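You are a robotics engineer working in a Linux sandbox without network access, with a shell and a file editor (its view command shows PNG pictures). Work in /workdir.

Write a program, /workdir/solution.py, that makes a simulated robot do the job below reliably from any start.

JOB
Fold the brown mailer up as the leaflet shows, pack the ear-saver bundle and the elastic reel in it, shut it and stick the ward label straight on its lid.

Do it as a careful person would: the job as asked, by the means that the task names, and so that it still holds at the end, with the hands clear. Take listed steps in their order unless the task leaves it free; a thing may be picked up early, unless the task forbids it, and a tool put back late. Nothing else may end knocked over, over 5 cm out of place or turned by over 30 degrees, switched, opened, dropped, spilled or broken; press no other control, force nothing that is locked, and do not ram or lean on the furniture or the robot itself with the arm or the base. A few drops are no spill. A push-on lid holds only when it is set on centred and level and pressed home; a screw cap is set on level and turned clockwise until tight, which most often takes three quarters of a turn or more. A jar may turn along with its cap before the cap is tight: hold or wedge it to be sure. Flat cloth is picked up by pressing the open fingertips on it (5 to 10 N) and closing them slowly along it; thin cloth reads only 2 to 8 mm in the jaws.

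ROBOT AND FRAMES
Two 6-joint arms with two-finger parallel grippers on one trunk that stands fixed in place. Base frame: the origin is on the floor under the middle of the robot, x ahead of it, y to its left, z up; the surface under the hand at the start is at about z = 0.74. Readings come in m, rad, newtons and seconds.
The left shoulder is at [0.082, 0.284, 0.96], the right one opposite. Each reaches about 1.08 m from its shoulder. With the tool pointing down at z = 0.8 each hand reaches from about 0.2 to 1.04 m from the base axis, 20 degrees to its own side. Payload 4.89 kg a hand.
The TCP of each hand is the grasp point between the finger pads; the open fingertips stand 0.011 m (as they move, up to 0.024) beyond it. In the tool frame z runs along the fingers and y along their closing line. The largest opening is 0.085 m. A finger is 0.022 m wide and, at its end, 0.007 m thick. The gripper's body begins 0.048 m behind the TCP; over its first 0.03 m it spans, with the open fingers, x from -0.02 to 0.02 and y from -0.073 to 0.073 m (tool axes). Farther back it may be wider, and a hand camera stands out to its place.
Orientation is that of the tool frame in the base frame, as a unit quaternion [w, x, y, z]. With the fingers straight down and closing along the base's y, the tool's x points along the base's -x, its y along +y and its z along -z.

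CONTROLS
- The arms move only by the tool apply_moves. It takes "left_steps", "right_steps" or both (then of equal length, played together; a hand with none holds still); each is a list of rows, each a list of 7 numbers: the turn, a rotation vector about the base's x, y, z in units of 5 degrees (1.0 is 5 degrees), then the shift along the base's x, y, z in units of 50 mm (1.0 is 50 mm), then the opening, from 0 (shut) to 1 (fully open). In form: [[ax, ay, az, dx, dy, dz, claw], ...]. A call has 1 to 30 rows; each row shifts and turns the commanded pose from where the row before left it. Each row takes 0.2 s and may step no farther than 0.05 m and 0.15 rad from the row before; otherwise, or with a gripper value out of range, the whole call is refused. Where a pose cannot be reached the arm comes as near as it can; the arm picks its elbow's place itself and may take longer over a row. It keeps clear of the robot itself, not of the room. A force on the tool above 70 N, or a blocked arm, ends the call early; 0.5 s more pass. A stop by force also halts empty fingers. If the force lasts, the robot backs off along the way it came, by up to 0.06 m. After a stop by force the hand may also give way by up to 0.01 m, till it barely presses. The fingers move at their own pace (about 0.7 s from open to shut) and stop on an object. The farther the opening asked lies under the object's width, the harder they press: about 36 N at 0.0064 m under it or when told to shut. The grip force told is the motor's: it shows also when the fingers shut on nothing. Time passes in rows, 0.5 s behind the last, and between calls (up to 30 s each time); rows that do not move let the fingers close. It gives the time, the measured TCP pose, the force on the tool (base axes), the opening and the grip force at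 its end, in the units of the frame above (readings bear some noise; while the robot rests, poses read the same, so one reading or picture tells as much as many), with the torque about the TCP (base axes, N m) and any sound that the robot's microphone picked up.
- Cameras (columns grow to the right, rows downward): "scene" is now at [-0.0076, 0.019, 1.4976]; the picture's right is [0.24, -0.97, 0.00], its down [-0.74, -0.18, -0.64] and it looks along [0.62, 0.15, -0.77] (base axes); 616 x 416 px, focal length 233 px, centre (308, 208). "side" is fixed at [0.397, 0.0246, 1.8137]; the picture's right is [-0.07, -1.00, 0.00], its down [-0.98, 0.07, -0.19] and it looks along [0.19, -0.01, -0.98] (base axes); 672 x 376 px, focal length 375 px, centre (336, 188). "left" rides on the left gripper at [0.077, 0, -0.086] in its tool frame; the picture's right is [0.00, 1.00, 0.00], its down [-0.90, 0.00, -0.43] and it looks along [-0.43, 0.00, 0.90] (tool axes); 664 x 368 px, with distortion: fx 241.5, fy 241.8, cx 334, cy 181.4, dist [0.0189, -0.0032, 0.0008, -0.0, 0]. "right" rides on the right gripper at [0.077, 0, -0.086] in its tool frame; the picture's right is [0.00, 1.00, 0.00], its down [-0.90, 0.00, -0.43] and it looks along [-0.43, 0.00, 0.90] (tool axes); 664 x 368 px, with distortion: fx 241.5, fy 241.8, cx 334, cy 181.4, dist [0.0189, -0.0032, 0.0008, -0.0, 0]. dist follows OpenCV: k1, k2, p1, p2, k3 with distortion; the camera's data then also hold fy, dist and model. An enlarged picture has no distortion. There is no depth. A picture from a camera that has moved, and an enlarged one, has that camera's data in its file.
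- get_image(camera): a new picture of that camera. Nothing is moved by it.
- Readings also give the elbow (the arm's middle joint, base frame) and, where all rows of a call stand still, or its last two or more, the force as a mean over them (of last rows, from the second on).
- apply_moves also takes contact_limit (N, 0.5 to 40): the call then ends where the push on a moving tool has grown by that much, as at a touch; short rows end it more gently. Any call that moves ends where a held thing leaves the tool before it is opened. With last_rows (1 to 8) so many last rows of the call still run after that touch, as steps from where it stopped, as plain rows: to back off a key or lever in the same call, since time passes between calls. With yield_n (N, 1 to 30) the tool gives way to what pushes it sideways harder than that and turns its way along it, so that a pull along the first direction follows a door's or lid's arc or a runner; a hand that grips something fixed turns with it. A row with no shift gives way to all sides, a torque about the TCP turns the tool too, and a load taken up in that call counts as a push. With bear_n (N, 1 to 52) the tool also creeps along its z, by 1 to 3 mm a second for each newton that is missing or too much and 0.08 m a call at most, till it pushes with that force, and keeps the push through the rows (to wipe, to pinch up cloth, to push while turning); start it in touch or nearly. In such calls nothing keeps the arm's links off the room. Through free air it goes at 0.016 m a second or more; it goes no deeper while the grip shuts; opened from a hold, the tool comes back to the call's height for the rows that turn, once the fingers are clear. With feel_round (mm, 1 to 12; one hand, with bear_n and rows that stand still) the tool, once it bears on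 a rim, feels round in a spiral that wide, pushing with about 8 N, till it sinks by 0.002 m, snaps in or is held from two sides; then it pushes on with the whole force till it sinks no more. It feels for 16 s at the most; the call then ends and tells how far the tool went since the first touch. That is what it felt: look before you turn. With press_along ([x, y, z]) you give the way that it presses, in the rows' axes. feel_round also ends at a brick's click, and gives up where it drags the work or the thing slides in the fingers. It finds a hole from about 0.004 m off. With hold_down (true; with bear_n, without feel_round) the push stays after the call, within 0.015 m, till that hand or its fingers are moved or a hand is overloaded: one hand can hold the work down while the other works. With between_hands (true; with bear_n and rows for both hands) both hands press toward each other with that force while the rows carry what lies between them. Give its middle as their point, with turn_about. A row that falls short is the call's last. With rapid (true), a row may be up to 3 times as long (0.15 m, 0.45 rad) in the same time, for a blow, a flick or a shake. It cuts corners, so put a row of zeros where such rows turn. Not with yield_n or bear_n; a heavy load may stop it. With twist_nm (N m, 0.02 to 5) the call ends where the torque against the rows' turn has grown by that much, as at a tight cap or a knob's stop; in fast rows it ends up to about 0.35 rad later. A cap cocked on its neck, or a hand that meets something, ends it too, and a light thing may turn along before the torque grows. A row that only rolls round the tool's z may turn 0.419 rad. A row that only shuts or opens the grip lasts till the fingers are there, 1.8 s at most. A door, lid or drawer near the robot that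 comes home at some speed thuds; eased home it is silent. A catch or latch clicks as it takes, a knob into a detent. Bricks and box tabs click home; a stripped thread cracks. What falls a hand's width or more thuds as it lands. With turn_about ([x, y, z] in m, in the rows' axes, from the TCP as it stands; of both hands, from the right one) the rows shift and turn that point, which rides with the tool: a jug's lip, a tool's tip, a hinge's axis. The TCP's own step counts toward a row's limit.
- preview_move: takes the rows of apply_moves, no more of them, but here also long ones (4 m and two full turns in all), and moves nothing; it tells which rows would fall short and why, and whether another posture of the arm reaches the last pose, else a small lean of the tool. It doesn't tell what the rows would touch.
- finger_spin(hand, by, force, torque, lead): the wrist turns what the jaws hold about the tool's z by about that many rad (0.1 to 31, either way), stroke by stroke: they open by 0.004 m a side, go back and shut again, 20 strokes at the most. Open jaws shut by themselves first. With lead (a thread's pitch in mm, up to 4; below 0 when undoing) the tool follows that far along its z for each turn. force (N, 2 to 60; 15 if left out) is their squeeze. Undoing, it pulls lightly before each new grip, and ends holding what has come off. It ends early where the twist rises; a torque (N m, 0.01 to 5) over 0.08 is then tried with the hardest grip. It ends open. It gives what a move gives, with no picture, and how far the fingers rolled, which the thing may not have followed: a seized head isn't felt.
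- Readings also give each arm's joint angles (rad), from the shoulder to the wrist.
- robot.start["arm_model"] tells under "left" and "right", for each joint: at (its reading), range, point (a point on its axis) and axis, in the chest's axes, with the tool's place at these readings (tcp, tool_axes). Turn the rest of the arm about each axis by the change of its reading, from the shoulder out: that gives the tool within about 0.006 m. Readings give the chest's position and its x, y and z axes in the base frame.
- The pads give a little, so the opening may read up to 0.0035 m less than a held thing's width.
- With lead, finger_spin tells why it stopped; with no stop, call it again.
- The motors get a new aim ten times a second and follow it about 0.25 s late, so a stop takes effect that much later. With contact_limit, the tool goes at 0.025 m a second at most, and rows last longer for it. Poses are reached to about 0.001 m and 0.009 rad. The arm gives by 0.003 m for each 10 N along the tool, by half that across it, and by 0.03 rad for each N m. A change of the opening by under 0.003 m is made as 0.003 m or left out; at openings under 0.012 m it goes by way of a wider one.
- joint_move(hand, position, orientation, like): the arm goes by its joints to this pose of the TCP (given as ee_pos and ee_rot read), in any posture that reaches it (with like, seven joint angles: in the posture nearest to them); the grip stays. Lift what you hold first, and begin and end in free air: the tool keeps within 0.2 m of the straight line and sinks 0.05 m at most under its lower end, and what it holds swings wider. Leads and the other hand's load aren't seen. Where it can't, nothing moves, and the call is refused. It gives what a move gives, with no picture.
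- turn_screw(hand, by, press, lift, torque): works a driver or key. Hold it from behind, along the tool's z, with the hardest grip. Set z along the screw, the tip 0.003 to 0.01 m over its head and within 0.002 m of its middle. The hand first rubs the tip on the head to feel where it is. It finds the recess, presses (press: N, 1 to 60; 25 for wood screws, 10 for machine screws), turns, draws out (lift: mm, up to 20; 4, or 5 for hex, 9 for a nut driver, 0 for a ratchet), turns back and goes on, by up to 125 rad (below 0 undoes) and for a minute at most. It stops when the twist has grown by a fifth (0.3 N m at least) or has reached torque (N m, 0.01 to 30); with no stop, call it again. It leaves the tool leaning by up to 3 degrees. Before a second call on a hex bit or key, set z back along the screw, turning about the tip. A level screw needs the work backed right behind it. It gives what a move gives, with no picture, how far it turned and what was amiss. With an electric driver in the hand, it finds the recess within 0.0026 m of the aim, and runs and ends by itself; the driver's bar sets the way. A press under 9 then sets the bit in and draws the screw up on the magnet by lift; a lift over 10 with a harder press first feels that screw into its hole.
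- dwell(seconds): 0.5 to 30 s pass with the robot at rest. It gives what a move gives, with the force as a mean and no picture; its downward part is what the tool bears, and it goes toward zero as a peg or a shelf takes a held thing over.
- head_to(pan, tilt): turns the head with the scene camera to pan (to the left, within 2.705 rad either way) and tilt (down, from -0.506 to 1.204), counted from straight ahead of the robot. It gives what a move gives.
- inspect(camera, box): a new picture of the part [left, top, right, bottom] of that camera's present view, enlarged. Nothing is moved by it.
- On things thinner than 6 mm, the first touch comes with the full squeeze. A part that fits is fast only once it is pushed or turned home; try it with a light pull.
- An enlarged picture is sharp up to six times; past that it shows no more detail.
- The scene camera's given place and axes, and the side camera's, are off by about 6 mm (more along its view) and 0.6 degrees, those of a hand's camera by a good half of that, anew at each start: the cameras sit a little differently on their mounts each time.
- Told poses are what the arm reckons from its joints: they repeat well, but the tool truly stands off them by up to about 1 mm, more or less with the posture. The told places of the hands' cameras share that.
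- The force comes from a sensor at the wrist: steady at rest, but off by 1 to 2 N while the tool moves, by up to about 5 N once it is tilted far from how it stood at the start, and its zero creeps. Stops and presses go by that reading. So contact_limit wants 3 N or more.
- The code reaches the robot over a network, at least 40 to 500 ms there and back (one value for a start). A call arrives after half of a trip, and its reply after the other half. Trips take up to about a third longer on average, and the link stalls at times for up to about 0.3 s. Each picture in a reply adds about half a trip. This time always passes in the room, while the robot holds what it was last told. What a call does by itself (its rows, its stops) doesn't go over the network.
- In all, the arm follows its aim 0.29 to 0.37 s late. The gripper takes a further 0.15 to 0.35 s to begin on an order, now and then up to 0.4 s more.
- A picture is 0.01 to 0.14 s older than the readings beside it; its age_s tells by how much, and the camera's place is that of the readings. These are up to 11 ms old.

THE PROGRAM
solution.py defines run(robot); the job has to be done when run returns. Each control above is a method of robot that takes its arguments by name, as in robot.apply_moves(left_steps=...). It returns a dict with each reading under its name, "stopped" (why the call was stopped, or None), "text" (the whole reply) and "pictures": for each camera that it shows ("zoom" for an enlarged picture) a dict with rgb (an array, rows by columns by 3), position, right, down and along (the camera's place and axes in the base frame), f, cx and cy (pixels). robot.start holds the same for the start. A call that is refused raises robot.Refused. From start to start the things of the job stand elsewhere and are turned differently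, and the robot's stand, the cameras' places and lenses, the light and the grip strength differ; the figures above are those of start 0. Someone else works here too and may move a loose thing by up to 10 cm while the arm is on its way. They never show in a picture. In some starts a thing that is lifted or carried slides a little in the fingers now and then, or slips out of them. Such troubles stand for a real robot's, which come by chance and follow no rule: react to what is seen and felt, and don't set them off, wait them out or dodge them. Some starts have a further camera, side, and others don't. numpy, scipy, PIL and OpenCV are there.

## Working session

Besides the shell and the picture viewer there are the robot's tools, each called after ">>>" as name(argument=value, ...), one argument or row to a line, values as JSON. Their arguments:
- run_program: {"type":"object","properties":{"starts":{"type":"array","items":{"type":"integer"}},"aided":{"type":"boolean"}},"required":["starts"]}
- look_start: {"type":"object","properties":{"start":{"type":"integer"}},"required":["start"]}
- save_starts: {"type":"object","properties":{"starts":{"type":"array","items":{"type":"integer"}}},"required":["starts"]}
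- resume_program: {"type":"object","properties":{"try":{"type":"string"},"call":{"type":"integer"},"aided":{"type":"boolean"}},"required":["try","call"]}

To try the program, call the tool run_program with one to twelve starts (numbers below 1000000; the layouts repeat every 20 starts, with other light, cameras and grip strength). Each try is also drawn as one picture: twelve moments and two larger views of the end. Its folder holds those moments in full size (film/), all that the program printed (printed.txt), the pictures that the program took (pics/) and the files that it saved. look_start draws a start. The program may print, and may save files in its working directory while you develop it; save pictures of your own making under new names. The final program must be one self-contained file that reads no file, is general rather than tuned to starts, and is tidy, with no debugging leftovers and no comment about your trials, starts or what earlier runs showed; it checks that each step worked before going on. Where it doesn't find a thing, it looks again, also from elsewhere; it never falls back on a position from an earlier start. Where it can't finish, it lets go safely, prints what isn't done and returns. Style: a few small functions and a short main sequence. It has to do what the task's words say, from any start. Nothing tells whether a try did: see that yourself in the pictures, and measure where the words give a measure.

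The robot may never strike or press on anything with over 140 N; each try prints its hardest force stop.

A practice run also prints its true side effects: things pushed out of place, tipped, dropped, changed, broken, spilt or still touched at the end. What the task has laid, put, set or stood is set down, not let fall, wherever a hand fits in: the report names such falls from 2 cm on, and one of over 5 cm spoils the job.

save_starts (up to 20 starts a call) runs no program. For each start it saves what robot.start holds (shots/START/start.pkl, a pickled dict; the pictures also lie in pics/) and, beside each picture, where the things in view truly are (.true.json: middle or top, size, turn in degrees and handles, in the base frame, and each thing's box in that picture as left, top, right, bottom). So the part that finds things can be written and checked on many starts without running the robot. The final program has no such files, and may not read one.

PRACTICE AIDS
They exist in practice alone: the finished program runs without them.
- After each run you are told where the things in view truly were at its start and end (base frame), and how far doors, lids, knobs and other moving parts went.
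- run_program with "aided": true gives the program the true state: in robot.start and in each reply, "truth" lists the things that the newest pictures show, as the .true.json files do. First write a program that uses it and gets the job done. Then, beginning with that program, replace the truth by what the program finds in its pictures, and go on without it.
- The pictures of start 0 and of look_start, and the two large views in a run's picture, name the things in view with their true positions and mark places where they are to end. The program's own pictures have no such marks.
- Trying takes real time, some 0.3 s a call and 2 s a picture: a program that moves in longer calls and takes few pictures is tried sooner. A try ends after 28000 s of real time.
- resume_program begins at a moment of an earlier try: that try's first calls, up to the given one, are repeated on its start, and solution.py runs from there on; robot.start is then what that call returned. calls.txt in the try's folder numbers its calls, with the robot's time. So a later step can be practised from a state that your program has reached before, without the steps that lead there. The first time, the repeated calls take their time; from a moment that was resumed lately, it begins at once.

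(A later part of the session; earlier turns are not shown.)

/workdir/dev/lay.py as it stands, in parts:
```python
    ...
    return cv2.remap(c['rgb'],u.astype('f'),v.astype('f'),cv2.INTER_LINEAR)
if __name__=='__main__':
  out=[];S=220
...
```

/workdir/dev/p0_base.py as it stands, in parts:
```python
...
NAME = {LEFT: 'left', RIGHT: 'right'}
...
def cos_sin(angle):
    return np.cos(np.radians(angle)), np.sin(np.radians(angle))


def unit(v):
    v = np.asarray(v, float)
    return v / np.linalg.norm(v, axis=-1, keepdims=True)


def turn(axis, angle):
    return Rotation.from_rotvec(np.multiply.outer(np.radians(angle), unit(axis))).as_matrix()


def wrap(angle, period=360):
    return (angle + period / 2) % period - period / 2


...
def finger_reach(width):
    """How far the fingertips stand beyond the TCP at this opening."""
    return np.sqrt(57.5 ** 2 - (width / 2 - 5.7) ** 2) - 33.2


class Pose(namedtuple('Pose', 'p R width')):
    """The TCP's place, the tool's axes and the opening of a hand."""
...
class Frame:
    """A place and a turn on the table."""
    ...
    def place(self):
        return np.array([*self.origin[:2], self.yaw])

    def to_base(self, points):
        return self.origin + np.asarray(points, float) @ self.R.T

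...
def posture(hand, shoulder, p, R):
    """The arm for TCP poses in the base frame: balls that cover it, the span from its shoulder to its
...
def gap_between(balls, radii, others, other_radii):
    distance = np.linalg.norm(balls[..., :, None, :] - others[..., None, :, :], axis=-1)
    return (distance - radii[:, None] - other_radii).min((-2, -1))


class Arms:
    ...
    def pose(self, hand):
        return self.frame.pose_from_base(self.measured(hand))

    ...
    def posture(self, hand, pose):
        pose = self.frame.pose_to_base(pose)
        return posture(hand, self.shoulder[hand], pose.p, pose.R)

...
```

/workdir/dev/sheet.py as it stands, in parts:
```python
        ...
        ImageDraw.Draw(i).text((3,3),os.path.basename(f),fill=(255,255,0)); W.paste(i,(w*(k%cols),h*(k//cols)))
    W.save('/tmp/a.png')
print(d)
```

>>> run_program(
  starts=[23],
  aided=true,
)

```text
start 23: the program ran to its end; ended at 47 s after 170 calls; force stops 0; side effects: none; picture: runs/041_start23/film.png
truly, at the start (base frame, m): brown mailer middle [0.332, -0.404, 0.741], turned -76.0 degrees; ear-saver bundle middle [0.3, -0.061, 0.749], turned -128.0 degrees; brown mailer inside top [0.336, -0.403, 0.743], turned -76.0 degrees; elastic reel middle [0.514, -0.084, 0.749], turned -74.0 degrees; ward label middle [0.501, -0.752, 0.815], turned -54.0 degrees; brown mailer right inner wall middle [0.383, -0.602, 0.741], turned to 0.0 degrees (shut 90.0, open 0.0); brown mailer right wall top middle [0.374, -0.569, 0.741], turned to 0.0 degrees (shut 90.0, open 0.0); label feeder middle [0.54, -0.724, 0.777], turned -54.0 degrees; brown mailer right back ear middle [0.447, -0.504, 0.741], turned to 0.0 degrees (shut 90.0, open 0.0); brown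 mailer right outer wall middle [0.365, -0.535, 0.741], turned to -0.0 degrees (shut 90.0, open 0.0); brown mailer right lid wing middle [0.53, -0.472, 0.741], turned to 0.0 degrees (shut 90.0, open 0.0); brown mailer right front ear middle [0.279, -0.547, 0.741], turned to -0.0 degrees (shut 90.0, open 0.0); brown mailer back wall middle [0.417, -0.382, 0.741], turned to -0.0 degrees (shut 90.0, open 0.0); brown mailer left lid wing middle [0.473, -0.249, 0.741], turned to 0.0 degrees (shut 90.0, open 0.0); brown mailer lid middle [0.501, -0.361, 0.741], turned to -0.0 degrees (shut 90.0, open 0.0); brown mailer left back ear middle [0.385, -0.261, 0.741], turned to 0.0 degrees (shut 90.0, open 0.0)
truly, at the end (base frame, m): brown mailer middle [0.332, -0.404, 0.741], turned -76.0 degrees; ear-saver bundle middle [0.3, -0.061, 0.749], turned -128.0 degrees; brown mailer inside top [0.336, -0.403, 0.743], turned -76.0 degrees; elastic reel middle [0.514, -0.084, 0.749], turned -74.0 degrees; ward label middle [0.501, -0.752, 0.815], turned -54.0 degrees; brown mailer right inner wall middle [0.383, -0.602, 0.741], turned to 0.0 degrees (shut 90.0, open 0.0); brown mailer right wall top middle [0.374, -0.569, 0.741], turned to 0.0 degrees (shut 90.0, open 0.0); brown mailer right outer wall middle [0.365, -0.535, 0.741], turned to -0.0 degrees (shut 90.0, open 0.0); label feeder middle [0.54, -0.724, 0.777], turned -54.0 degrees; brown mailer right front ear middle [0.279, -0.547, 0.741], turned to -0.0 degrees (shut 90.0, open 0.0); brown mailer right back ear middle [0.447, -0.504, 0.741], turned to 0.0 degrees (shut 90.0, open 0.0)
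truly, parts that move: brown mailer right inner wall turns from 90 (shut) to 0 (open) degrees: 0 at the start, 0 to 0 on the way, 0 at the end; brown mailer right wall top turns from 90 (shut) to 0 (open) degrees: 0 at the start, 0 to 0 on the way, 0 at the end; brown mailer right back ear turns from 90 (shut) to 0 (open) degrees: 0 at the start, 0 to 0 on the way, 0 at the end; brown mailer right outer wall turns from 90 (shut) to 0 (open) degrees: -0 at the start, -0 to -0 on the way, -0 at the end; brown mailer right lid wing turns from 90 (shut) to 0 (open) degrees: 0 at the start, 0 to 0 on the way, 0 at the end; brown mailer right front ear turns from 90 (shut) to 0 (open) degrees: -0 at the start, -0 to -0 on the way, -0 at the end; brown mailer back wall turns from 90 (shut) to 0 (open) degrees: -0 at the start, -0 to -0 on the way, -0 at the end; brown mailer left lid wing turns from 90 (shut) to 0 (open) degrees: 0 at the start, 0 to 0 on the way, 0 at the end
```

```bash
cd /workdir; cat runs/041_start23/printed.txt | cut -c1-400; python - <<'E'
exec(open('/workdir/dev/p0_base.py').read())
import pickle,re
from PIL import Image
P=pickle.load(open('/workdir/runs/041_start23/probe.pkl','rb'))
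sh={1:np.array([60,-420,960.]),-1:np.array([60,420,960.])}
import collections
C=collections.Counter(re.sub(r'[-0-9.]+','#',t)[:230] for _,t in P)
for k,v in C.most_common(8): print(v,k)
ims=[]
for d in('041_start23','040_start35','040_start37'):
    V=pickle.load(open(f'/workdir/runs/{d}/views.pkl','rb'))['views']
    ims+=[Image.fromarray(V[i][2]['rgb']).resize((400,222)) for i in(0,1,3,4)]
W=Image.new('RGB',(1600,666))
for k,i in enumerate(ims): W.paste(i,(k%4*400,k//4*222))
W.save('/tmp/a.png')
E
```

```text
105 every row is in reach
7 left hand would fall short: row # (row #: the arm would meet the other arm; short by # m and # rad; another posture of the arm reaches the last pose)
right hand would fall short: row # (row #: the arm would meet the other arm; sho
6 right hand would fall short: row # (row #: the arm would meet the robot's body; short by # m and # rad; no clear posture reaches the last pose from here; it does with the tool turned by [#, #, #] rad about the base axes)
4 right hand would fall short: row #, # (row #: the arm would meet the robot's body; short by # m and # rad; no clear posture reaches the last pose from here)
3 right hand would fall short: row # (row #: the arm would meet the robot's body; short by # m and # rad; another posture of the arm reaches the last pose)
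3 left hand would fall short: row #, # (row #: joint # at its end (# is at the shoulder); short by # m and # rad; another posture of the arm reaches the last pose)
3 left hand would fall short: row #, # (row #: the arm would meet the other arm; short by # m and # rad; no clear posture reaches the last pose from here; it does with the tool turned by [#, #, #] rad about the base axes)
3 left hand would fall short: row # (row #: the arm would meet the other arm; short by # m and # rad; another posture of the arm reaches the last pose)
right hand would fall short: row #, # (row #: the arm would meet the other arm; 
```

View /tmp/a.png

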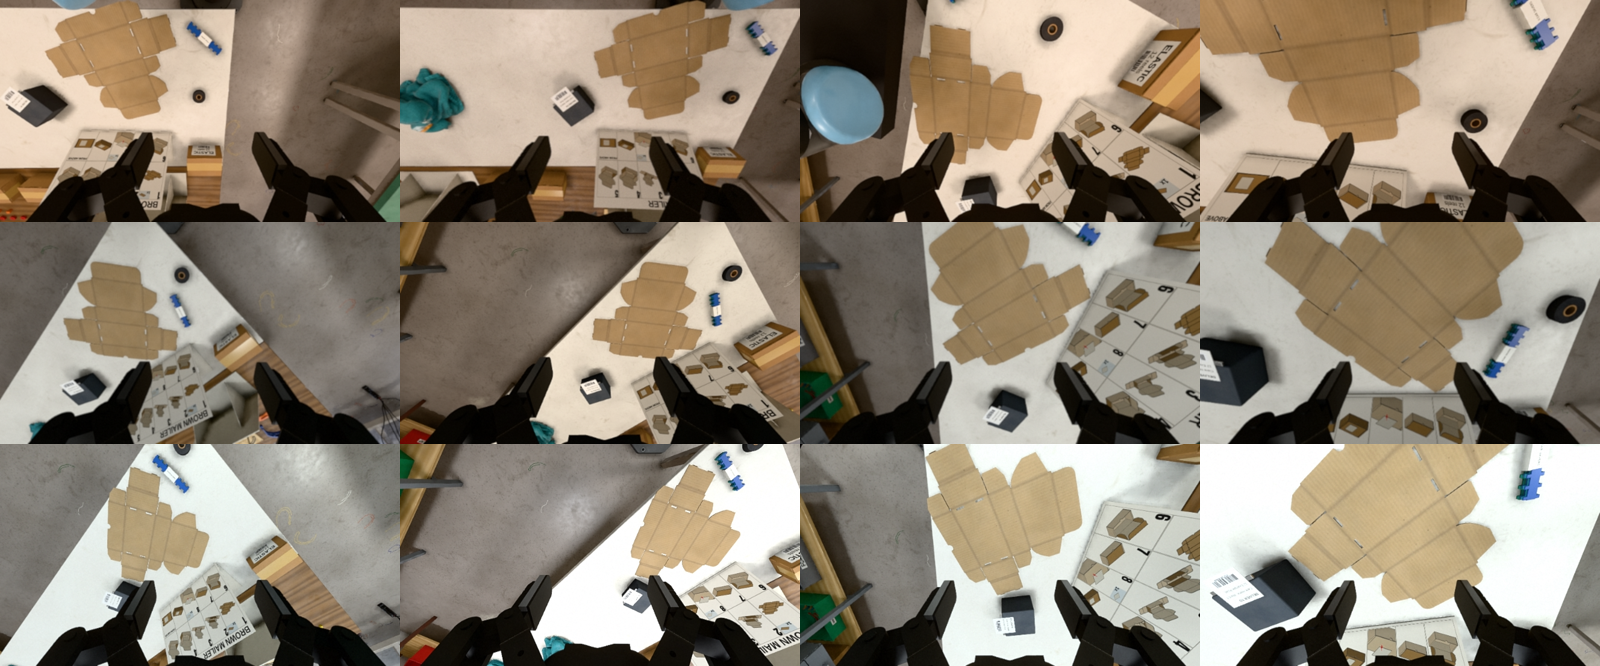

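```bash
cd /workdir; python - <<'E'
exec(open('/workdir/dev/p0_base.py').read())
import pickle,re
P=pickle.load(open('/workdir/runs/041_start23/probe.pkl','rb'))
sh={1:np.array([60,-420,960.]),-1:np.array([60,420,960.])}
rows=[]
for i,(W,t) in enumerate(P):
    Q={h:posture(h,sh[h],W[h][0],W[h][1]) for h in W}
    gap=gap_between(Q[1].balls,Q[1].radii,Q[-1].balls,Q[-1].radii)
    q=Q[1]; own=gap_between(q.balls[:13],q.radii[:13],q.balls[-7:],q.radii[-7:])
    wr=W[1][0]-242*W[1][1][:,2]; rad=np.linalg.norm((wr-sh[1])[:2])
    k='ok' if 'every row' in t else 'other' if 'other arm' in t else 'body' if "robot's body" in t else 'joint' if 'joint' in t else 'reach'
    rows.append((i,k,gap,own,q.span,rad,Q[-1].span,q.balls[:10,0].min()))
f=lambda L:' '.join(L)
print('single right, by own gap:',f(f"{r[1][0]}{r[3]:.0f}/{r[4]:.0f}" for r in sorted(rows[:70],key=lambda r:r[3])[:45]))
print('left far:',f(f"{r[1][:2]}{r[6]:.0f}/{r[2]:.0f}" for r in sorted(rows[70:90],key=lambda r:r[6])))
print('both:',f(f"{r[1][:2]}{r[2]:.0f}" for r in sorted(rows[90:],key=lambda r:r[2])[:40]))
print([t for _,t in P if 'joint' in t][:3])
E
```

```text
single right, by own gap: b-80/190 b-80/143 b-78/31 b-78/48 r-64/76 b-61/85 r-60/131 j-55/108 b-49/106 b-39/96 b-33/92 b-22/118 b-10/127 b-7/203 o12/155 o18/159 b19/148 o43/187 o48/193 o49/203 o54/198 o55/199 o55/200 o58/206 o61/209 o62/278 o63/258 o64/212 o85/234 o89/276 o97/295 o107/261 o108/259 o108/291 o109/263 o110/264 o113/264 o121/360 o125/305 o127/305 o128/287 o134/299 o138/303 o139/301 o144/311
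left far: ok477/73 ot528/-18 ot548/36 ok563/93 ok580/65 ok582/41 ok622/54 ok622/107 ot623/10 ot645/13 ok649/17 ok653/97 ok653/47 ok659/90 ok665/115 ok677/87 ot686/-30 ok692/169 ot701/-37 jo804/78
both: ot-79 ot-68 ot-64 ot-59 ot-57 ot-55 ot-53 ot-49 ot-47 ok-38 ot-37 ok-34 jo-34 ot-33 ot-32 ot-25 ot-24 ot-16 ot-15 ok-14 ok-10 ok-10 jo14 ok16 ok16 jo17 jo19 ok21 ok31 ok33 ok35 ok37 ok39 ok48 ok51 ok70 ok84 ok87 ok92 ok97
['right hand would fall short: row 1, 2 (row 1: joint 6 at its end (1 is at the shoulder); short by 0.026 m and 0.524 rad; no clear posture reaches the last pose from here; it does with the tool turned by [-0.035, 0.227, -0.14] rad about the base axes)', 'left hand would fall short: row 1, 2 (row 1: joint 3 at its end (1 is at the shoulder); short by 0.058 m and 0.157 rad; another posture of the arm reaches the last pose)', 'left hand would fall short: row 1, 2 (row 1: joint 3 at its end (1 is at the shoulder); short by 0.059 m and 0.297 rad; another posture of the arm reaches the last pose)']
```

```bash
cd /workdir
cat > dev/p1_view.py <<'E'
# ---------------------------------------------------------------- pictures

class View:
    """A picture from a hand's camera, without distortion, and where it was taken from."""

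    def __init__(self, picture, hand, mount_error=np.zeros(6)):
        self.hand = hand
        self.K = np.array([[picture['f'], 0, picture['cx'] - 0.5],
                           [0, picture.get('fy', picture['f']), picture['cy'] - 0.5], [0, 0, 1]])
        distortion = np.array(picture.get('dist', np.zeros(5)), float)
        self.rgb = cv2.GaussianBlur(cv2.undistort(picture['rgb'], self.K, distortion).astype('f'), (0, 0), 0.7)
        left, _, right = np.linalg.svd([picture['right'], picture['down'], picture['along']])
        self.told_axes, self.told_position = left @ right, np.array(picture['position']) * 1000
        self.correct(mount_error)

    def correct(self, mount_error):
        """Allows for the camera's shift and turn on its mount."""
        self.position = self.told_position + mount_error[:3] @ self.told_axes
        self.axes = Rotation.from_rotvec(mount_error[3:], degrees=True).as_matrix() @ self.told_axes

    def project(self, points):
        seen = (points - self.position) @ self.axes.T @ self.K.T
        return seen[..., :2] / np.maximum(seen[..., 2:], 10)

    def on_level(self, pixels, z):
        """Where the rays through these pixels meet the level z."""
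        rays = np.c_[pixels, np.ones(len(pixels))] @ np.linalg.inv(self.K).T @ self.axes
        return self.position + rays * (z - self.position[2]) / np.minimum(rays[:, 2:], -1e-3)

    def sample(self, image, points):
        """An image of this view's size, read at these points of the room; 0 outside of it."""
        pixels = self.project(points).astype('f')
        return cv2.remap(image.astype('f'), pixels[..., 0], pixels[..., 1], cv2.INTER_LINEAR)


E
python - <<'E'
exec(open('/workdir/dev/p0_base.py').read()); exec(open('/workdir/dev/p1_view.py').read())
import pickle
from PIL import Image
D=pickle.load(open('/workdir/runs/040_start37/views.pkl','rb')); m=D['truth']['brown mailer']; F=Frame(m['centre'][0]*1e3,m['centre'][1]*1e3,m['yaw'],740)
S=2.5; xs=np.arange(-250,250,1/S); ys=np.arange(300,-135,-1/S); G=np.stack([*np.meshgrid(xs,ys),np.full((len(ys),len(xs)),3.)],-1)
ims=[]
for d in('040_start37','040_start22','040_start35','041_start23'):
  D=pickle.load(open(f'/workdir/runs/{d}/views.pkl','rb')); m=D['truth']['brown mailer']; F=Frame(m['centre'][0]*1e3,m['centre'][1]*1e3,m['yaw'],740)
  for tag,cam,p,_ in D['views']:
    if tag!='cal': continue
    v=View(p,1); im=v.sample(v.rgb,F.to_base(G)); ok=im.sum(2)>150; w=(im[...,0]-im[...,2])/(im[...,0]+im[...,2]+1)
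    ims.append((im,ok,w))
ref=ims[0]; acc=0; n=0
def nrm(w,ok): lo,hi=np.percentile(w[ok],(15,80)); return np.clip((w-lo)/(hi-lo),0,1).astype('f')
r=cv2.GaussianBlur(nrm(ref[2],ref[1]),(0,0),3); L=[]
for im,ok,w in ims:
    Wm=np.eye(3,dtype='f')
    try: cc,Wm=cv2.findTransformECC(r,cv2.GaussianBlur(nrm(w,ok),(0,0),3),Wm,cv2.MOTION_HOMOGRAPHY,(3,60,1e-5),ok.astype('u1'),5)
    except Exception: continue
    a=cv2.warpPerspective(im,Wm,im.shape[1::-1],flags=cv2.WARP_INVERSE_MAP|1); k=a.sum(2)>150
    a=a/np.median(a[500:800,500:750].reshape(-1,3),0)*(170,135,95); a[~k]=np.nan; L.append(a)
A=np.nanmedian(L,0); A=np.clip(np.nan_to_num(A),0,255).astype('u1'); np.save('/tmp/avg.npy',A)
for x in range(-250,251,50):
  for y in range(-100,301,50): cv2.circle(A,(int((x+250)*S),int((300-y)*S)),2,(255,0,0),-1)
Image.fromarray(A).save('/tmp/a.png'); print(len(L))
E
```

```text
bash:  5594 Killed                     python - <<'E'
exec(open('/workdir/dev/p0_base.py').read()); exec(open('/workdir/dev/p1_view.py').read())
import pickle
from PIL import Image
D=pickle.load(open('/workdir/runs/040_start37/views.pkl','rb')); m=D['truth']['brown mailer']; F=Frame(m['centre'][0]*1e3,m['centre'][1]*1e3,m['yaw'],740)
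S=2.5; xs=np.arange(-250,250,1/S); ys=np.arange(300,-135,-1/S); G=np.stack([*np.meshgrid(xs,ys),np.full((len(ys),len(xs)),3.)],-1)
ims=[]
for d in('040_start37','040_start22','040_start35','041_start23'):
  D=pickle.load(open(f'/workdir/runs/{d}/views.pkl','rb')); m=D['truth']['brown mailer']; F=Frame(m['centre'][0]*1e3,m['centre'][1]*1e3,m['yaw'],740)
  for tag,cam,p,_ in D['views']:
    if tag!='cal': continue
    v=View(p,1); im=v.sample(v.rgb,F.to_base(G)); ok=im.sum(2)>150; w=(im[...,0]-im[...,2])/(im[...,0]+im[...,2]+1)
    ims.append((im,ok,w))
ref=ims[0]; acc=0; n=0
def nrm(w,ok): lo,hi=np.percentile(w[ok],(15,80)); return np.clip((w-lo)/(hi-lo),0,1).astype('f')
r=cv2.GaussianBlur(nrm(ref[2],ref[1]),(0,0),3); L=[]
for im,ok,w in ims:
    Wm=np.eye(3,dtype='f')
    try: cc,Wm=cv2.findTransformECC(r,cv2.GaussianBlur(nrm(w,ok),(0,0),3),Wm,cv2.MOTION_HOMOGRAPHY,(3,60,1e-5),ok.astype('u1'),5)
    except Exception: continue
    a=cv2.warpPerspective(im,Wm,im.shape[1::-1],flags=cv2.WARP_INVERSE_MAP|1); k=a.sum(2)>150
    a=a/np.median(a[500:800,500:750].reshape(-1,3),0)*(170,135,95); a[~k]=np.nan; L.append(a)
A=np.nanmedian(L,0); A=np.clip(np.nan_to_num(A),0,255).astype('u1'); np.save('/tmp/avg.npy',A)
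for x in range(-250,251,50):
  for y in range(-100,301,50): cv2.circle(A,(int((x+250)*S),int((300-y)*S)),2,(255,0,0),-1)
Image.fromarray(A).save('/tmp/a.png'); print(len(L))
E
```

View /tmp/a.png

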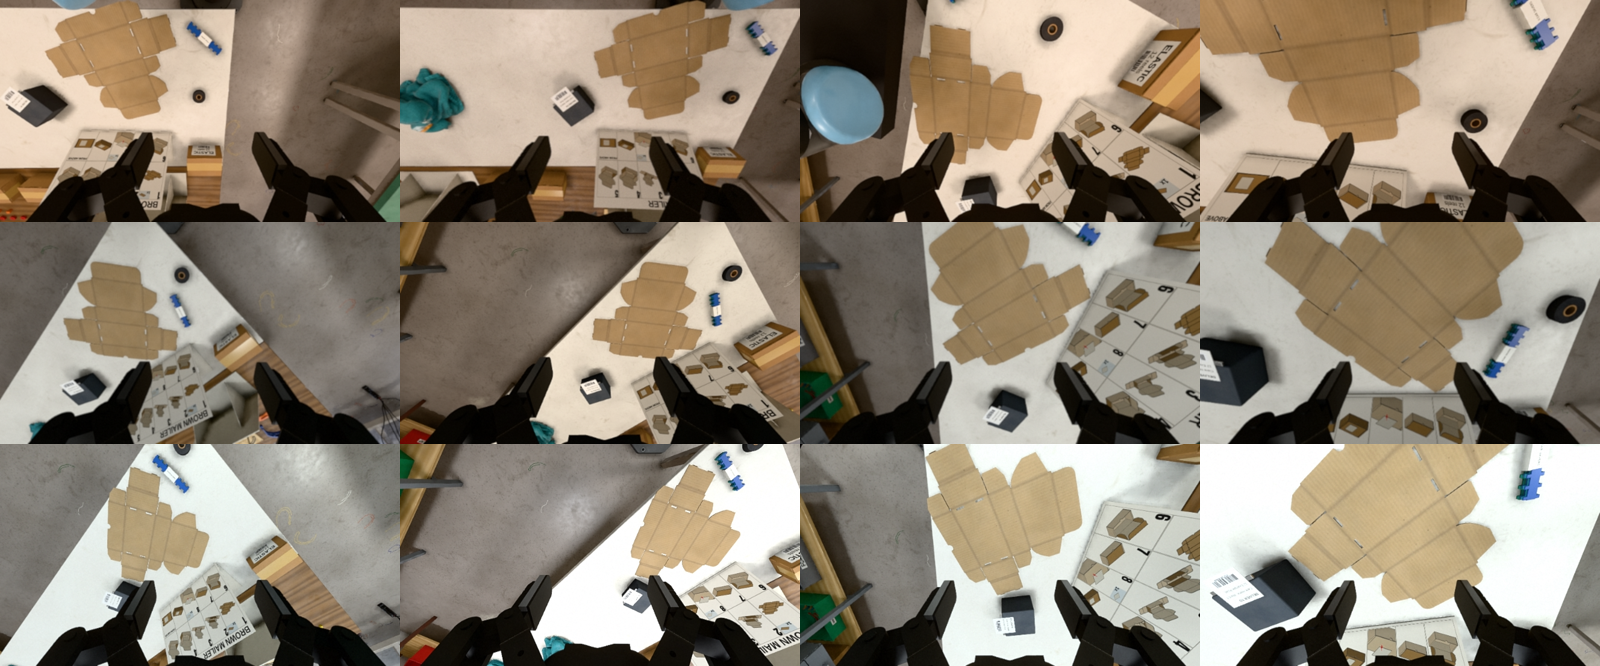

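```bash
cd /workdir; free -m | head -2; cat /sys/fs/cgroup/memory.max; python - 2>&1 <<'E' | tail -3
exec(open('/workdir/dev/p0_base.py').read()); exec(open('/workdir/dev/p1_view.py').read())
import pickle
from PIL import Image
S=2; xs=np.arange(-250,250,1/S); ys=np.arange(300,-135,-1/S); G=np.stack([*np.meshgrid(xs,ys),np.full((len(ys),len(xs)),3.)],-1)
def nrm(w,ok): lo,hi=np.percentile(w[ok],(15,80)); return np.clip((w-lo)/(hi-lo),0,1).astype('f')
r=None; acc=0; n=0
for d in('040_start37','040_start22','040_start35'):
  D=pickle.load(open(f'/workdir/runs/{d}/views.pkl','rb')); m=D['truth']['brown mailer']; F=Frame(m['centre'][0]*1e3,m['centre'][1]*1e3,m['yaw'],740)
  for tag,cam,p,_ in D['views']:
    if tag!='cal': continue
    v=View(p,1); im=v.sample(v.rgb,F.to_base(G)); ok=im.sum(2)>150; w=(im[...,0]-im[...,2])/(im[...,0]+im[...,2]+1)
    w=cv2.GaussianBlur(nrm(w,ok),(0,0),3)
    if r is None: r=w
    Wm=np.eye(3,dtype='f')
    try: cc,Wm=cv2.findTransformECC(r,w,Wm,cv2.MOTION_HOMOGRAPHY,(3,40,1e-5),ok.astype('u1'),5)
    except Exception: continue
    a=cv2.warpPerspective(im,Wm,im.shape[1::-1],flags=cv2.WARP_INVERSE_MAP|1); k=(a.sum(2)>150)[...,None]
    a=a/np.median(a[400:640,400:600].reshape(-1,3),0)*(170,135,95); acc=acc+a*k; n=n+k
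A=np.clip(acc/np.maximum(n,1),0,255).astype('u1')
for x in range(-250,251,50):
  for y in range(-100,301,50): cv2.circle(A,(int((x+250)*S),int((300-y)*S)),2,(255,0,0),-1)
Image.fromarray(A).save('/tmp/a.png')
E
```

```text
               total        used        free      shared  buff/cache   available
Mem:            3984         263        3810          13          68        3720cat: /sys/fs/cgroup/memory.max: No such file or directory
```

View /tmp/a.png

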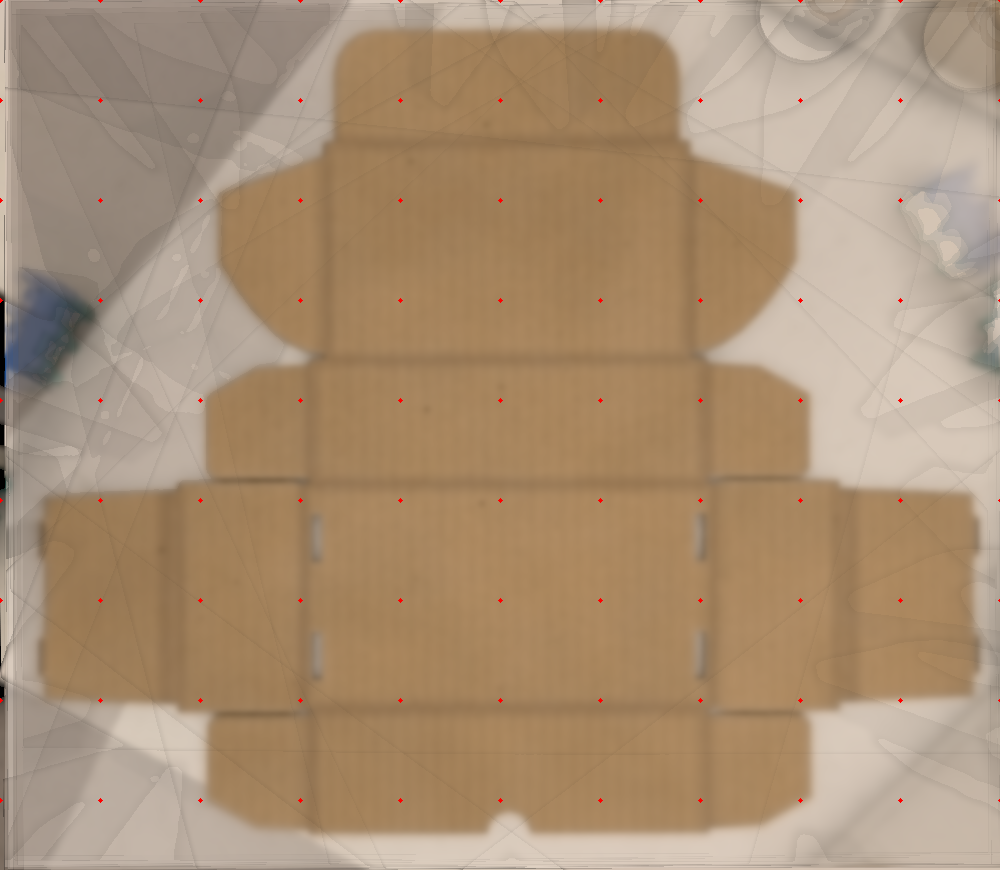

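```bash
cd /workdir/dev; cat > p1_view.py <<'E'
# ---------------------------------------------------------------- pictures

class View:
    """A picture from a hand's camera: where it was taken from and how card-like, blue or dark each pixel is."""

    def __init__(self, picture, hand, mount_error=np.zeros(6)):
        self.hand = hand
        self.K = np.array([[picture['f'], 0, picture['cx'] - 0.5],
                           [0, picture.get('fy', picture['f']), picture['cy'] - 0.5], [0, 0, 1]])
        left, _, right = np.linalg.svd([picture['right'], picture['down'], picture['along']])
        self.told_axes, self.told_position = left @ right, np.array(picture['position']) * 1000
        self.correct(mount_error)
        rgb = cv2.undistort(picture['rgb'], self.K, np.array(picture.get('dist', np.zeros(5)), float))
        rgb = cv2.GaussianBlur(rgb.astype('f'), (0, 0), 0.7)
        darkest = rgb.min(2)
        self.rgb = rgb / np.median(rgb[darkest >= np.percentile(darkest, 88)], axis=0)
        red, green, blue = np.moveaxis(self.rgb, 2, 0)
        self.light = self.rgb.mean(2)
        self.brown = np.clip((red - blue) / (red + blue + 0.06) / 0.26, 0, 1.3)
        self.blue = np.clip(((blue - red) / (red + blue + 0.1) - 0.05) / 0.25, 0, 1) * (blue > 1.05 * green)
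        self.dark = np.clip((0.62 - self.light) / 0.3, 0, 1)
        self.pale = np.clip(self.light, 0, 1) * np.clip(1.2 - self.brown, 0, 1)
        self.clear = np.ones_like(self.light)
        self.clear[:3] = self.clear[-3:] = self.clear[:, :3] = self.clear[:, -3:] = 0

    def hide_fingers(self, pose):
        """Leaves out the pixels that the camera's own gripper covers."""
        half, reach = pose.width / 2, finger_reach(pose.width)
        for side in (-1, 1):
            for block in (((14, half - 2, reach + 3), (14, half + 14, reach + 3), (16, half + 25, reach - 42)),
                          ((22, half - 12, reach - 38), (20, half + 36, reach - 44), (24, 78, -60), (40, 0, -45))):
                corners = np.array([(x * i, y * side, z) for x, y, z in block + ((16, half - 2, reach - 42),)
                                    for i in (-1, 1)])
                cv2.fillConvexPoly(self.clear, cv2.convexHull(self.project(pose.p + corners @ pose.R.T).astype('i')), 0)

    def correct(self, mount_error):
        """Allows for the camera's shift and turn on its mount."""
        self.position = self.told_position + mount_error[:3] @ self.told_axes
        self.axes = Rotation.from_rotvec(mount_error[3:], degrees=True).as_matrix() @ self.told_axes

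    def project(self, points):
        seen = (points - self.position) @ self.axes.T @ self.K.T
        return np.clip(seen[..., :2] / np.maximum(seen[..., 2:], 1), -9000, 9000)

    def sample(self, image, points):
        """An image of this view's size, read at a grid of points in the room."""
        return read(image, self.project(points))

    def silhouette(self, solids, zoom=1):
        mask = np.zeros(np.multiply(self.light.shape, zoom), 'u1')
        for solid in solids:
            corners = ((self.project(solid) + 0.5) * zoom - 0.5) * 8
            cv2.fillConvexPoly(mask, cv2.convexHull(corners.round().astype('i')), 1, shift=3)
        return mask


def read(image, pixels):
    pixels = pixels.astype('f')
    return cv2.remap(image.astype('f', copy=False), pixels[..., 0], pixels[..., 1], cv2.INTER_LINEAR)


# ---------------------------------------------------------------- shapes

def prism(outline, bottom, top):
    return np.array([(x, y, z) for z in (bottom, top) for x, y in outline], float)


def block(x0, x1, y0, y1, bottom, top):
    return prism([(x0, y0), (x1, y0), (x1, y1), (x0, y1)], bottom, top)


def disc(radius, bottom, top):
    return prism(radius * np.transpose(cos_sin(np.arange(0, 360, 15))), bottom, top)


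def mirrored(half):
    return half + [(-x, y) for x, y in half[::-1]]


def mailer_panels():
    """For each panel: the panel it hangs on, its direction and distance from the middle, and its outline."""
    panels = {'floor': (None, Y, 0, mirrored([(103.3, -56.5), (103.3, 56.5)])),
              'front': ('floor', -Y, 56.5, mirrored([(100, -56.5), (100, -118.5)])),
              'back': ('floor', Y, 56.5, mirrored([(100, 56.5), (100, 119.5)])),
              'lid': ('back', Y, 119.5, mirrored([(92, 119.5), (92, 228)])),
              'tuck': ('lid', Y, 228, mirrored([(86.5, 228), (86.5, 265), (82, 278), (68, 284)]))}
    ear = [(100, 57.5), (147, 57.5), (151, 65), (151, 100), (126, 114.5), (100, 116)]
    sides = {'front ear': ('front', 100, [(x, -y) for x, y in ear]),
             'back ear': ('back', 100, ear),
             'wing': ('lid', 92, [(92, 121), (105, 124), (121, 135), (144, 166), (144, 203), (92, 220)]),
             'outer wall': ('floor', 103.3, [(103.3, -57), (166.3, -57), (166.3, 57), (103.3, 57)]),
             'wall top': ('outer wall', 166.3, [(166.3, -53.5), (173.2, -53.5), (173.2, 53.5), (166.3, 53.5)]),
             'inner wall': ('wall top', 173.2, [(173.2, -53.5), (233, -50.5), (233, 50.5), (173.2, 53.5)])}
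    for name, (parent, hinge, outline) in sides.items():
        for side in NAME:
            panels[name, side] = (parent if parent in panels else (parent, side), side * X, hinge,
                                  [(side * x, y) for x, y in outline])
    return panels


PANELS = mailer_panels()
BUNDLE = [block(-70, -20, -13, 13, 0, 19), block(20, 70, -13, 13, 0, 19)]
REEL = [disc(27, 0, 19)]
LABEL = [block(-38, 38, -35, 35, 0, 0.3)]
FEEDER = [block(-60, 60, -11.5, 106.5, 0, 75)]
FEEDER_TOP = [block(-56, -40, -9, 102, 74, 75), block(40, 56, -9, 102, 74, 75), block(-56, 56, 37, 102, 74, 75)]


def mailer(folds):
    """The mailer's panels as solids, with its creases folded by these angles."""
    placed, solids = {None: (np.eye(3), np.zeros(3))}, []
    for name, (parent, outward, distance, outline) in PANELS.items():
        R, shift = placed[parent]
        hinge = outward * distance + 1.5 * Z
        fold = turn(np.cross(outward, Z), folds.get(name, 0))
        placed[name] = R @ fold, shift + R @ (hinge - fold @ hinge)
        solids.append(prism(outline, 0, 3) @ placed[name][0].T + placed[name][1])
    return solids


def edge_samples(solids, spacing=7):
    """Points along the edges of prisms, as corner numbers and how far between them each lies."""
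    samples, first = [], 0
    for solid in solids:
        n = len(solid) // 2
        for a, b in [(k + i, k + (i + 1) % n) for k in (0, n) for i in range(n)] + [(i, i + n) for i in range(n)]:
            count = int(np.linalg.norm(solid[a] - solid[b]) / spacing + 0.4)
            samples += [(first + a, first + b, (i + 0.5) / count) for i in range(count)]
        first += len(solid)
    a, b, part = np.transpose(samples)
    return a.astype(int), b.astype(int), part[:, None]


def along_edges(solids, samples):
    corners = np.vstack(solids)
    return corners[samples[0]] * (1 - samples[2]) + corners[samples[1]] * samples[2]


# ---------------------------------------------------------------- finding things

def level_grid(middle, radius, cell, z):
    steps = np.arange(-radius, radius + cell / 2, cell)
    xs, ys = np.meshgrid(middle[0] + steps, middle[1] + steps)
    return np.stack([xs, ys, np.full_like(xs, z, float)], -1)


def footprint(solids, grid):
    mask = np.zeros(grid.shape[:2], 'u1')
    for solid in solids:
        cells = (solid[:, :2] - grid[0, 0, :2]) / (grid[0, 1, 0] - grid[0, 0, 0])
        cv2.fillConvexPoly(mask, cv2.convexHull((cells * 8).round().astype('i')), 1, shift=3)
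    return mask


def search(views, colour, solids, grid, yaws):
    """The place (x, y, yaw) where a shape stands out most in this colour on the grid's level, and by how much."""
    cell = grid[0, 1, 0] - grid[0, 0, 0]
    seen = sum(v.sample(v.clear, grid) for v in views)
    shade = (sum(v.sample(np.minimum(getattr(v, colour), 1) * v.clear, grid) for v in views) + 0.004) / (seen + 0.01)
    size = np.linalg.norm(np.vstack(solids)[:, :2], axis=1).max()
    rim = int(np.ceil(np.clip(size / 5, 10, 25) / cell))
    patch = level_grid((0, 0), (np.ceil(size / cell) + rim + 1) * cell, cell, 0)
    best = (-np.inf, None)
    for yaw in yaws:
        inside = footprint([s @ turn(Z, yaw).T for s in solids], patch)
        around = cv2.dilate(inside, cv2.getStructuringElement(cv2.MORPH_ELLIPSE, (2 * rim + 1,) * 2)) - inside
        score = cv2.filter2D(shade, -1, inside / inside.sum() - around / around.sum())
        at = np.unravel_index(score.argmax(), score.shape)
        best = max(best, (score[at], (*grid[at][:2], yaw)))
    return np.array(best[1]), best[0]


def match_edges(view, colour, solids, samples, reach):
    """Looks across a shape's outline for the step in colour. Returns which samples found it, where, the
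    outline's normals there and how many samples were in sight."""
    pixels = view.project(along_edges(solids, samples))
    corners = view.project(np.vstack(solids))
    normals = unit((corners[samples[1]] - corners[samples[0]])[:, ::-1] * (1, -1) + 1e-9)
    mask = view.silhouette(solids, 2)
    sides = read(mask, (pixels[:, None] + normals[:, None] * np.array([[-1], [1]]) + 0.5) * 2 - 0.5)
    normals *= np.sign(sides[:, :1] - sides[:, 1:])
    offsets = np.arange(-reach - 3, reach + 3.1, 0.5)
    lines = pixels[:, None] + normals[:, None] * offsets[:, None]
    in_sight = (np.abs(sides[:, 0] - sides[:, 1]) > 0.7) & (read(view.clear, lines).min(1) > 0.9)
    profile = read(getattr(view, colour), lines)
    step = profile[:, :-8] - profile[:, 8:]
    peak = np.argmax(step[:, 2:-2] * (1 - 0.3 * np.abs(offsets[6:-6]) / reach), axis=1) + 6
    rows, near = np.arange(len(peak))[:, None], peak[:, None] + np.arange(-5, 6)
    slope = np.maximum(0, profile[rows, near - 1] - profile[rows, near + 1]) ** 2 + 1e-9
    found = pixels + normals * ((slope * offsets[near]).sum(1) / slope.sum(1))[:, None]
    good = in_sight & (step[rows[:, 0], peak - 4] > 0.3)
    return good, found[good], normals[good], in_sight.sum()


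def fit(views, colour, shape, guess, doubt, reaches=(10, 5, 3)):
    """Fits the numbers of shape(numbers), a list of solids, to its outlines in the views. doubt tells how far
    each may be from its guess. Returns the numbers and the share of the outline that agrees."""
    numbers = guess = np.array(guess, float)
    samples = edge_samples(shape(guess))
    for reach in reaches:
        solids = shape(numbers)
        matches = [match_edges(view, colour, solids, samples, reach) for view in views]

        def misses(trial):
            points = along_edges(shape(trial), samples)
            return np.concatenate([((view.project(points[good]) - found) * normals).sum(1)
                                   for view, (good, found, normals, _) in zip(views, matches)])

        def costs(trial):
            miss = misses(trial) / (reach / 4)
            return np.r_[np.sign(miss) * np.sqrt(np.log1p(miss ** 2)), (trial - guess) / doubt]

        numbers = optimize.least_squares(costs, numbers, x_scale=doubt, max_nfev=15).x
    return numbers, (np.abs(misses(numbers)) < 1.5).sum() / (sum(m[3] for m in matches) + 10)


def standing(solids, place, z):
    return [Frame(*place[:3], z).to_base(solid) for solid in solids]


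E
cat > t1.py <<'E'
for f in('p0_base','p1_view'): exec(open(f'/workdir/dev/{f}.py').read())
import pickle,time,glob
from PIL import Image
np.set_printoptions(precision=1,suppress=True,linewidth=200)
def load(d):
    D=pickle.load(open(f'/workdir/runs/{d}/views.pkl','rb')); V=[]
    for tag,cam,p,P in D['views']:
        if cam=='scene': continue
        h=1 if cam=='right' else -1; v=View(p,h); v.hide_fingers(Pose(*P[h])); V.append(v)
    T={k:np.array([t['centre'][0]*1e3,t['centre'][1]*1e3,t.get('yaw',0)]) for k,t in D['truth'].items() if 'centre' in t}
    return V,T
RUNS=('040_start37','040_start22','040_start35','041_start23')
if __name__=='__main__':
  res={}
  for d in RUNS:
    V,T=load(d); t0=time.process_time(); mid=(V[0].position+V[1].position)/2+(150,0,0); blank=mailer({})
    pl,sc=search(V[:2],'brown',blank,level_grid(mid,700,5.,743),range(0,360,4)); print(d,'blank',pl-T['brown mailer'],'%.2f'%sc,end=' ')
    for n,c,S,z,ys in(('ear-saver bundle','blue',BUNDLE,750,range(0,180,10)),('elastic reel','dark',REEL,750,[0]),('ward label','dark',FEEDER_TOP,815,range(0,360,6))):
        q,sc=search(V[:2],c,S,level_grid(mid,700,3.,z),ys); e=q-T[n]; e[2]=wrap(e[2],180 if 'ear' in n else 360); print(n[:4],e,'%.2f'%sc,end=' ')
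    print('t %.1f'%(time.process_time()-t0))
    pl,q=fit(V[:2],'brown',lambda n:standing(blank,n,740),pl,(10,10,3)); print(' fit',pl-T['brown mailer'],'%.2f'%q)
    def shape(n):
        for v in V: v.correct(n[4:10] if v.hand>0 else n[10:])
        return standing(blank,n,n[3])
    n,q=fit(V,'brown',shape,[*pl,740]+[0]*12,[10,10,3,3]+[3,3,3,.4,.4,.4]*2,(8,4,3)); e=n[:3]-T['brown mailer']; e[2]=wrap(e[2]); print(' cal',e,n[3:],'%.2f'%q,'t %.1f'%(time.process_time()-t0))
    solids=shape(n); smp=edge_samples(solids); loc=along_edges(blank,smp)
    for v in V:
        g,f,nr,_=match_edges(v,'brown',solids,smp,3); P=along_edges(solids,smp)[g]; e=((f-v.project(P))*nr).sum(1)*((P-v.position)@v.axes[2])/241
        for i,x in zip(np.where(g)[0],e):
            A=np.vstack(blank); k=tuple(sorted([(abs(A[smp[j][i]][0]),A[smp[j][i]][1]) for j in(0,1)]))
            res.setdefault(k,[]).append(x)
  print(' '.join(f"{k[0][0]:.0f},{k[0][1]:.0f}-{k[1][0]:.0f},{k[1][1]:.0f}:{np.median(v):.1f}" for k,v in res.items() if len(v)>25))
E
python t1.py
```

```text
040_start37 blank [  1.6   2.5 361. ] 0.62 ear- [2.6 0.5 4. ] 0.68 elas [ 548.6 -316.6  177. ] 0.50 ward [-135.4   49.4  -71. ] 0.31 t 2.5
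 fit [  2.8   3.6 360.1] 0.63
 cal [-0.   0.6 -0.1] [737.8   1.   -0.3  -2.8   0.3   0.1   0.2  -2.7  -3.4  -0.3  -0.    0.1  -0.3] 0.97 t 3.4
040_start22 blank [-1.  1. -1.] 0.63 ear- [ 1.  4. -1.] 0.65 elas [ 1.  6. 39.] 0.74 ward [ 2. -1.  2.] 0.51 t 2.5
 fit [-0.7  1.6 -0.4] 0.74
 cal [-0.4 -0.1 -0.4] [743.8  -3.3  -2.1  -0.3   0.1  -0.3  -0.2  -2.4   2.1   4.9  -0.1   0.4   0. ] 0.92 t 3.6
040_start35 blank [-3.   2.2  1. ] 0.71 ear- [ 1.   0.2 -3. ] 0.71 elas [2.  1.2 2. ] 0.80 ward [  67.  -316.8 -161. ] 0.34 t 2.4
 fit [-0.6  0.1 -0.1] 0.95
 cal [-1.3 -0.1  0. ] [741.3  -1.1   0.4  -0.5  -0.1   0.   -0.1  -1.7  -3.4  -0.5  -0.   -0.2   0.4] 0.98 t 3.2
041_start23 blank [  1.1   5.2 360. ] 0.77 ear- [ 5.1  4.2 -2. ] 0.61 elas [ 1.1  0.2 74. ] 0.73 ward [5.1 5.2 6. ] 0.63 t 2.4
 fit [  2.9   2.7 360.4] 0.91
 cal [0.9 0.8 0.4] [738.1   1.1  -2.3  -1.3  -0.1   0.2   0.4  -1.7  -0.6  -1.6   0.1  -0.1  -0.1] 0.96 t 3.4
100,-118-100,-118:-0.3 92,120-92,228:-0.1 92,228-92,228:0.1 86,228-86,265:-0.2 82,278-86,265:-0.4 68,284-82,278:-0.3 68,284-68,284:-0.1 147,-58-151,-65:-0.9 151,-100-151,-65:-0.2 126,-114-151,-100:0.4 100,-116-126,-114:0.2 147,58-151,65:-0.6 151,65-151,100:0.0 126,114-151,100:0.2 100,116-126,114:-0.1 92,121-105,124:-1.2 105,124-121,135:-0.5 121,135-144,166:0.2 144,166-144,203:0.6 92,220-144,203:0.2 103,-57-166,-57:-0.1 103,57-166,57:-0.3 166,54-173,54:-0.6 166,-54-173,-54:-0.5 173,-54-233,-50:-0.6 233,-50-233,50:0.2 173,54-233,50:-0.8 100,120-100,120:-1.4
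```

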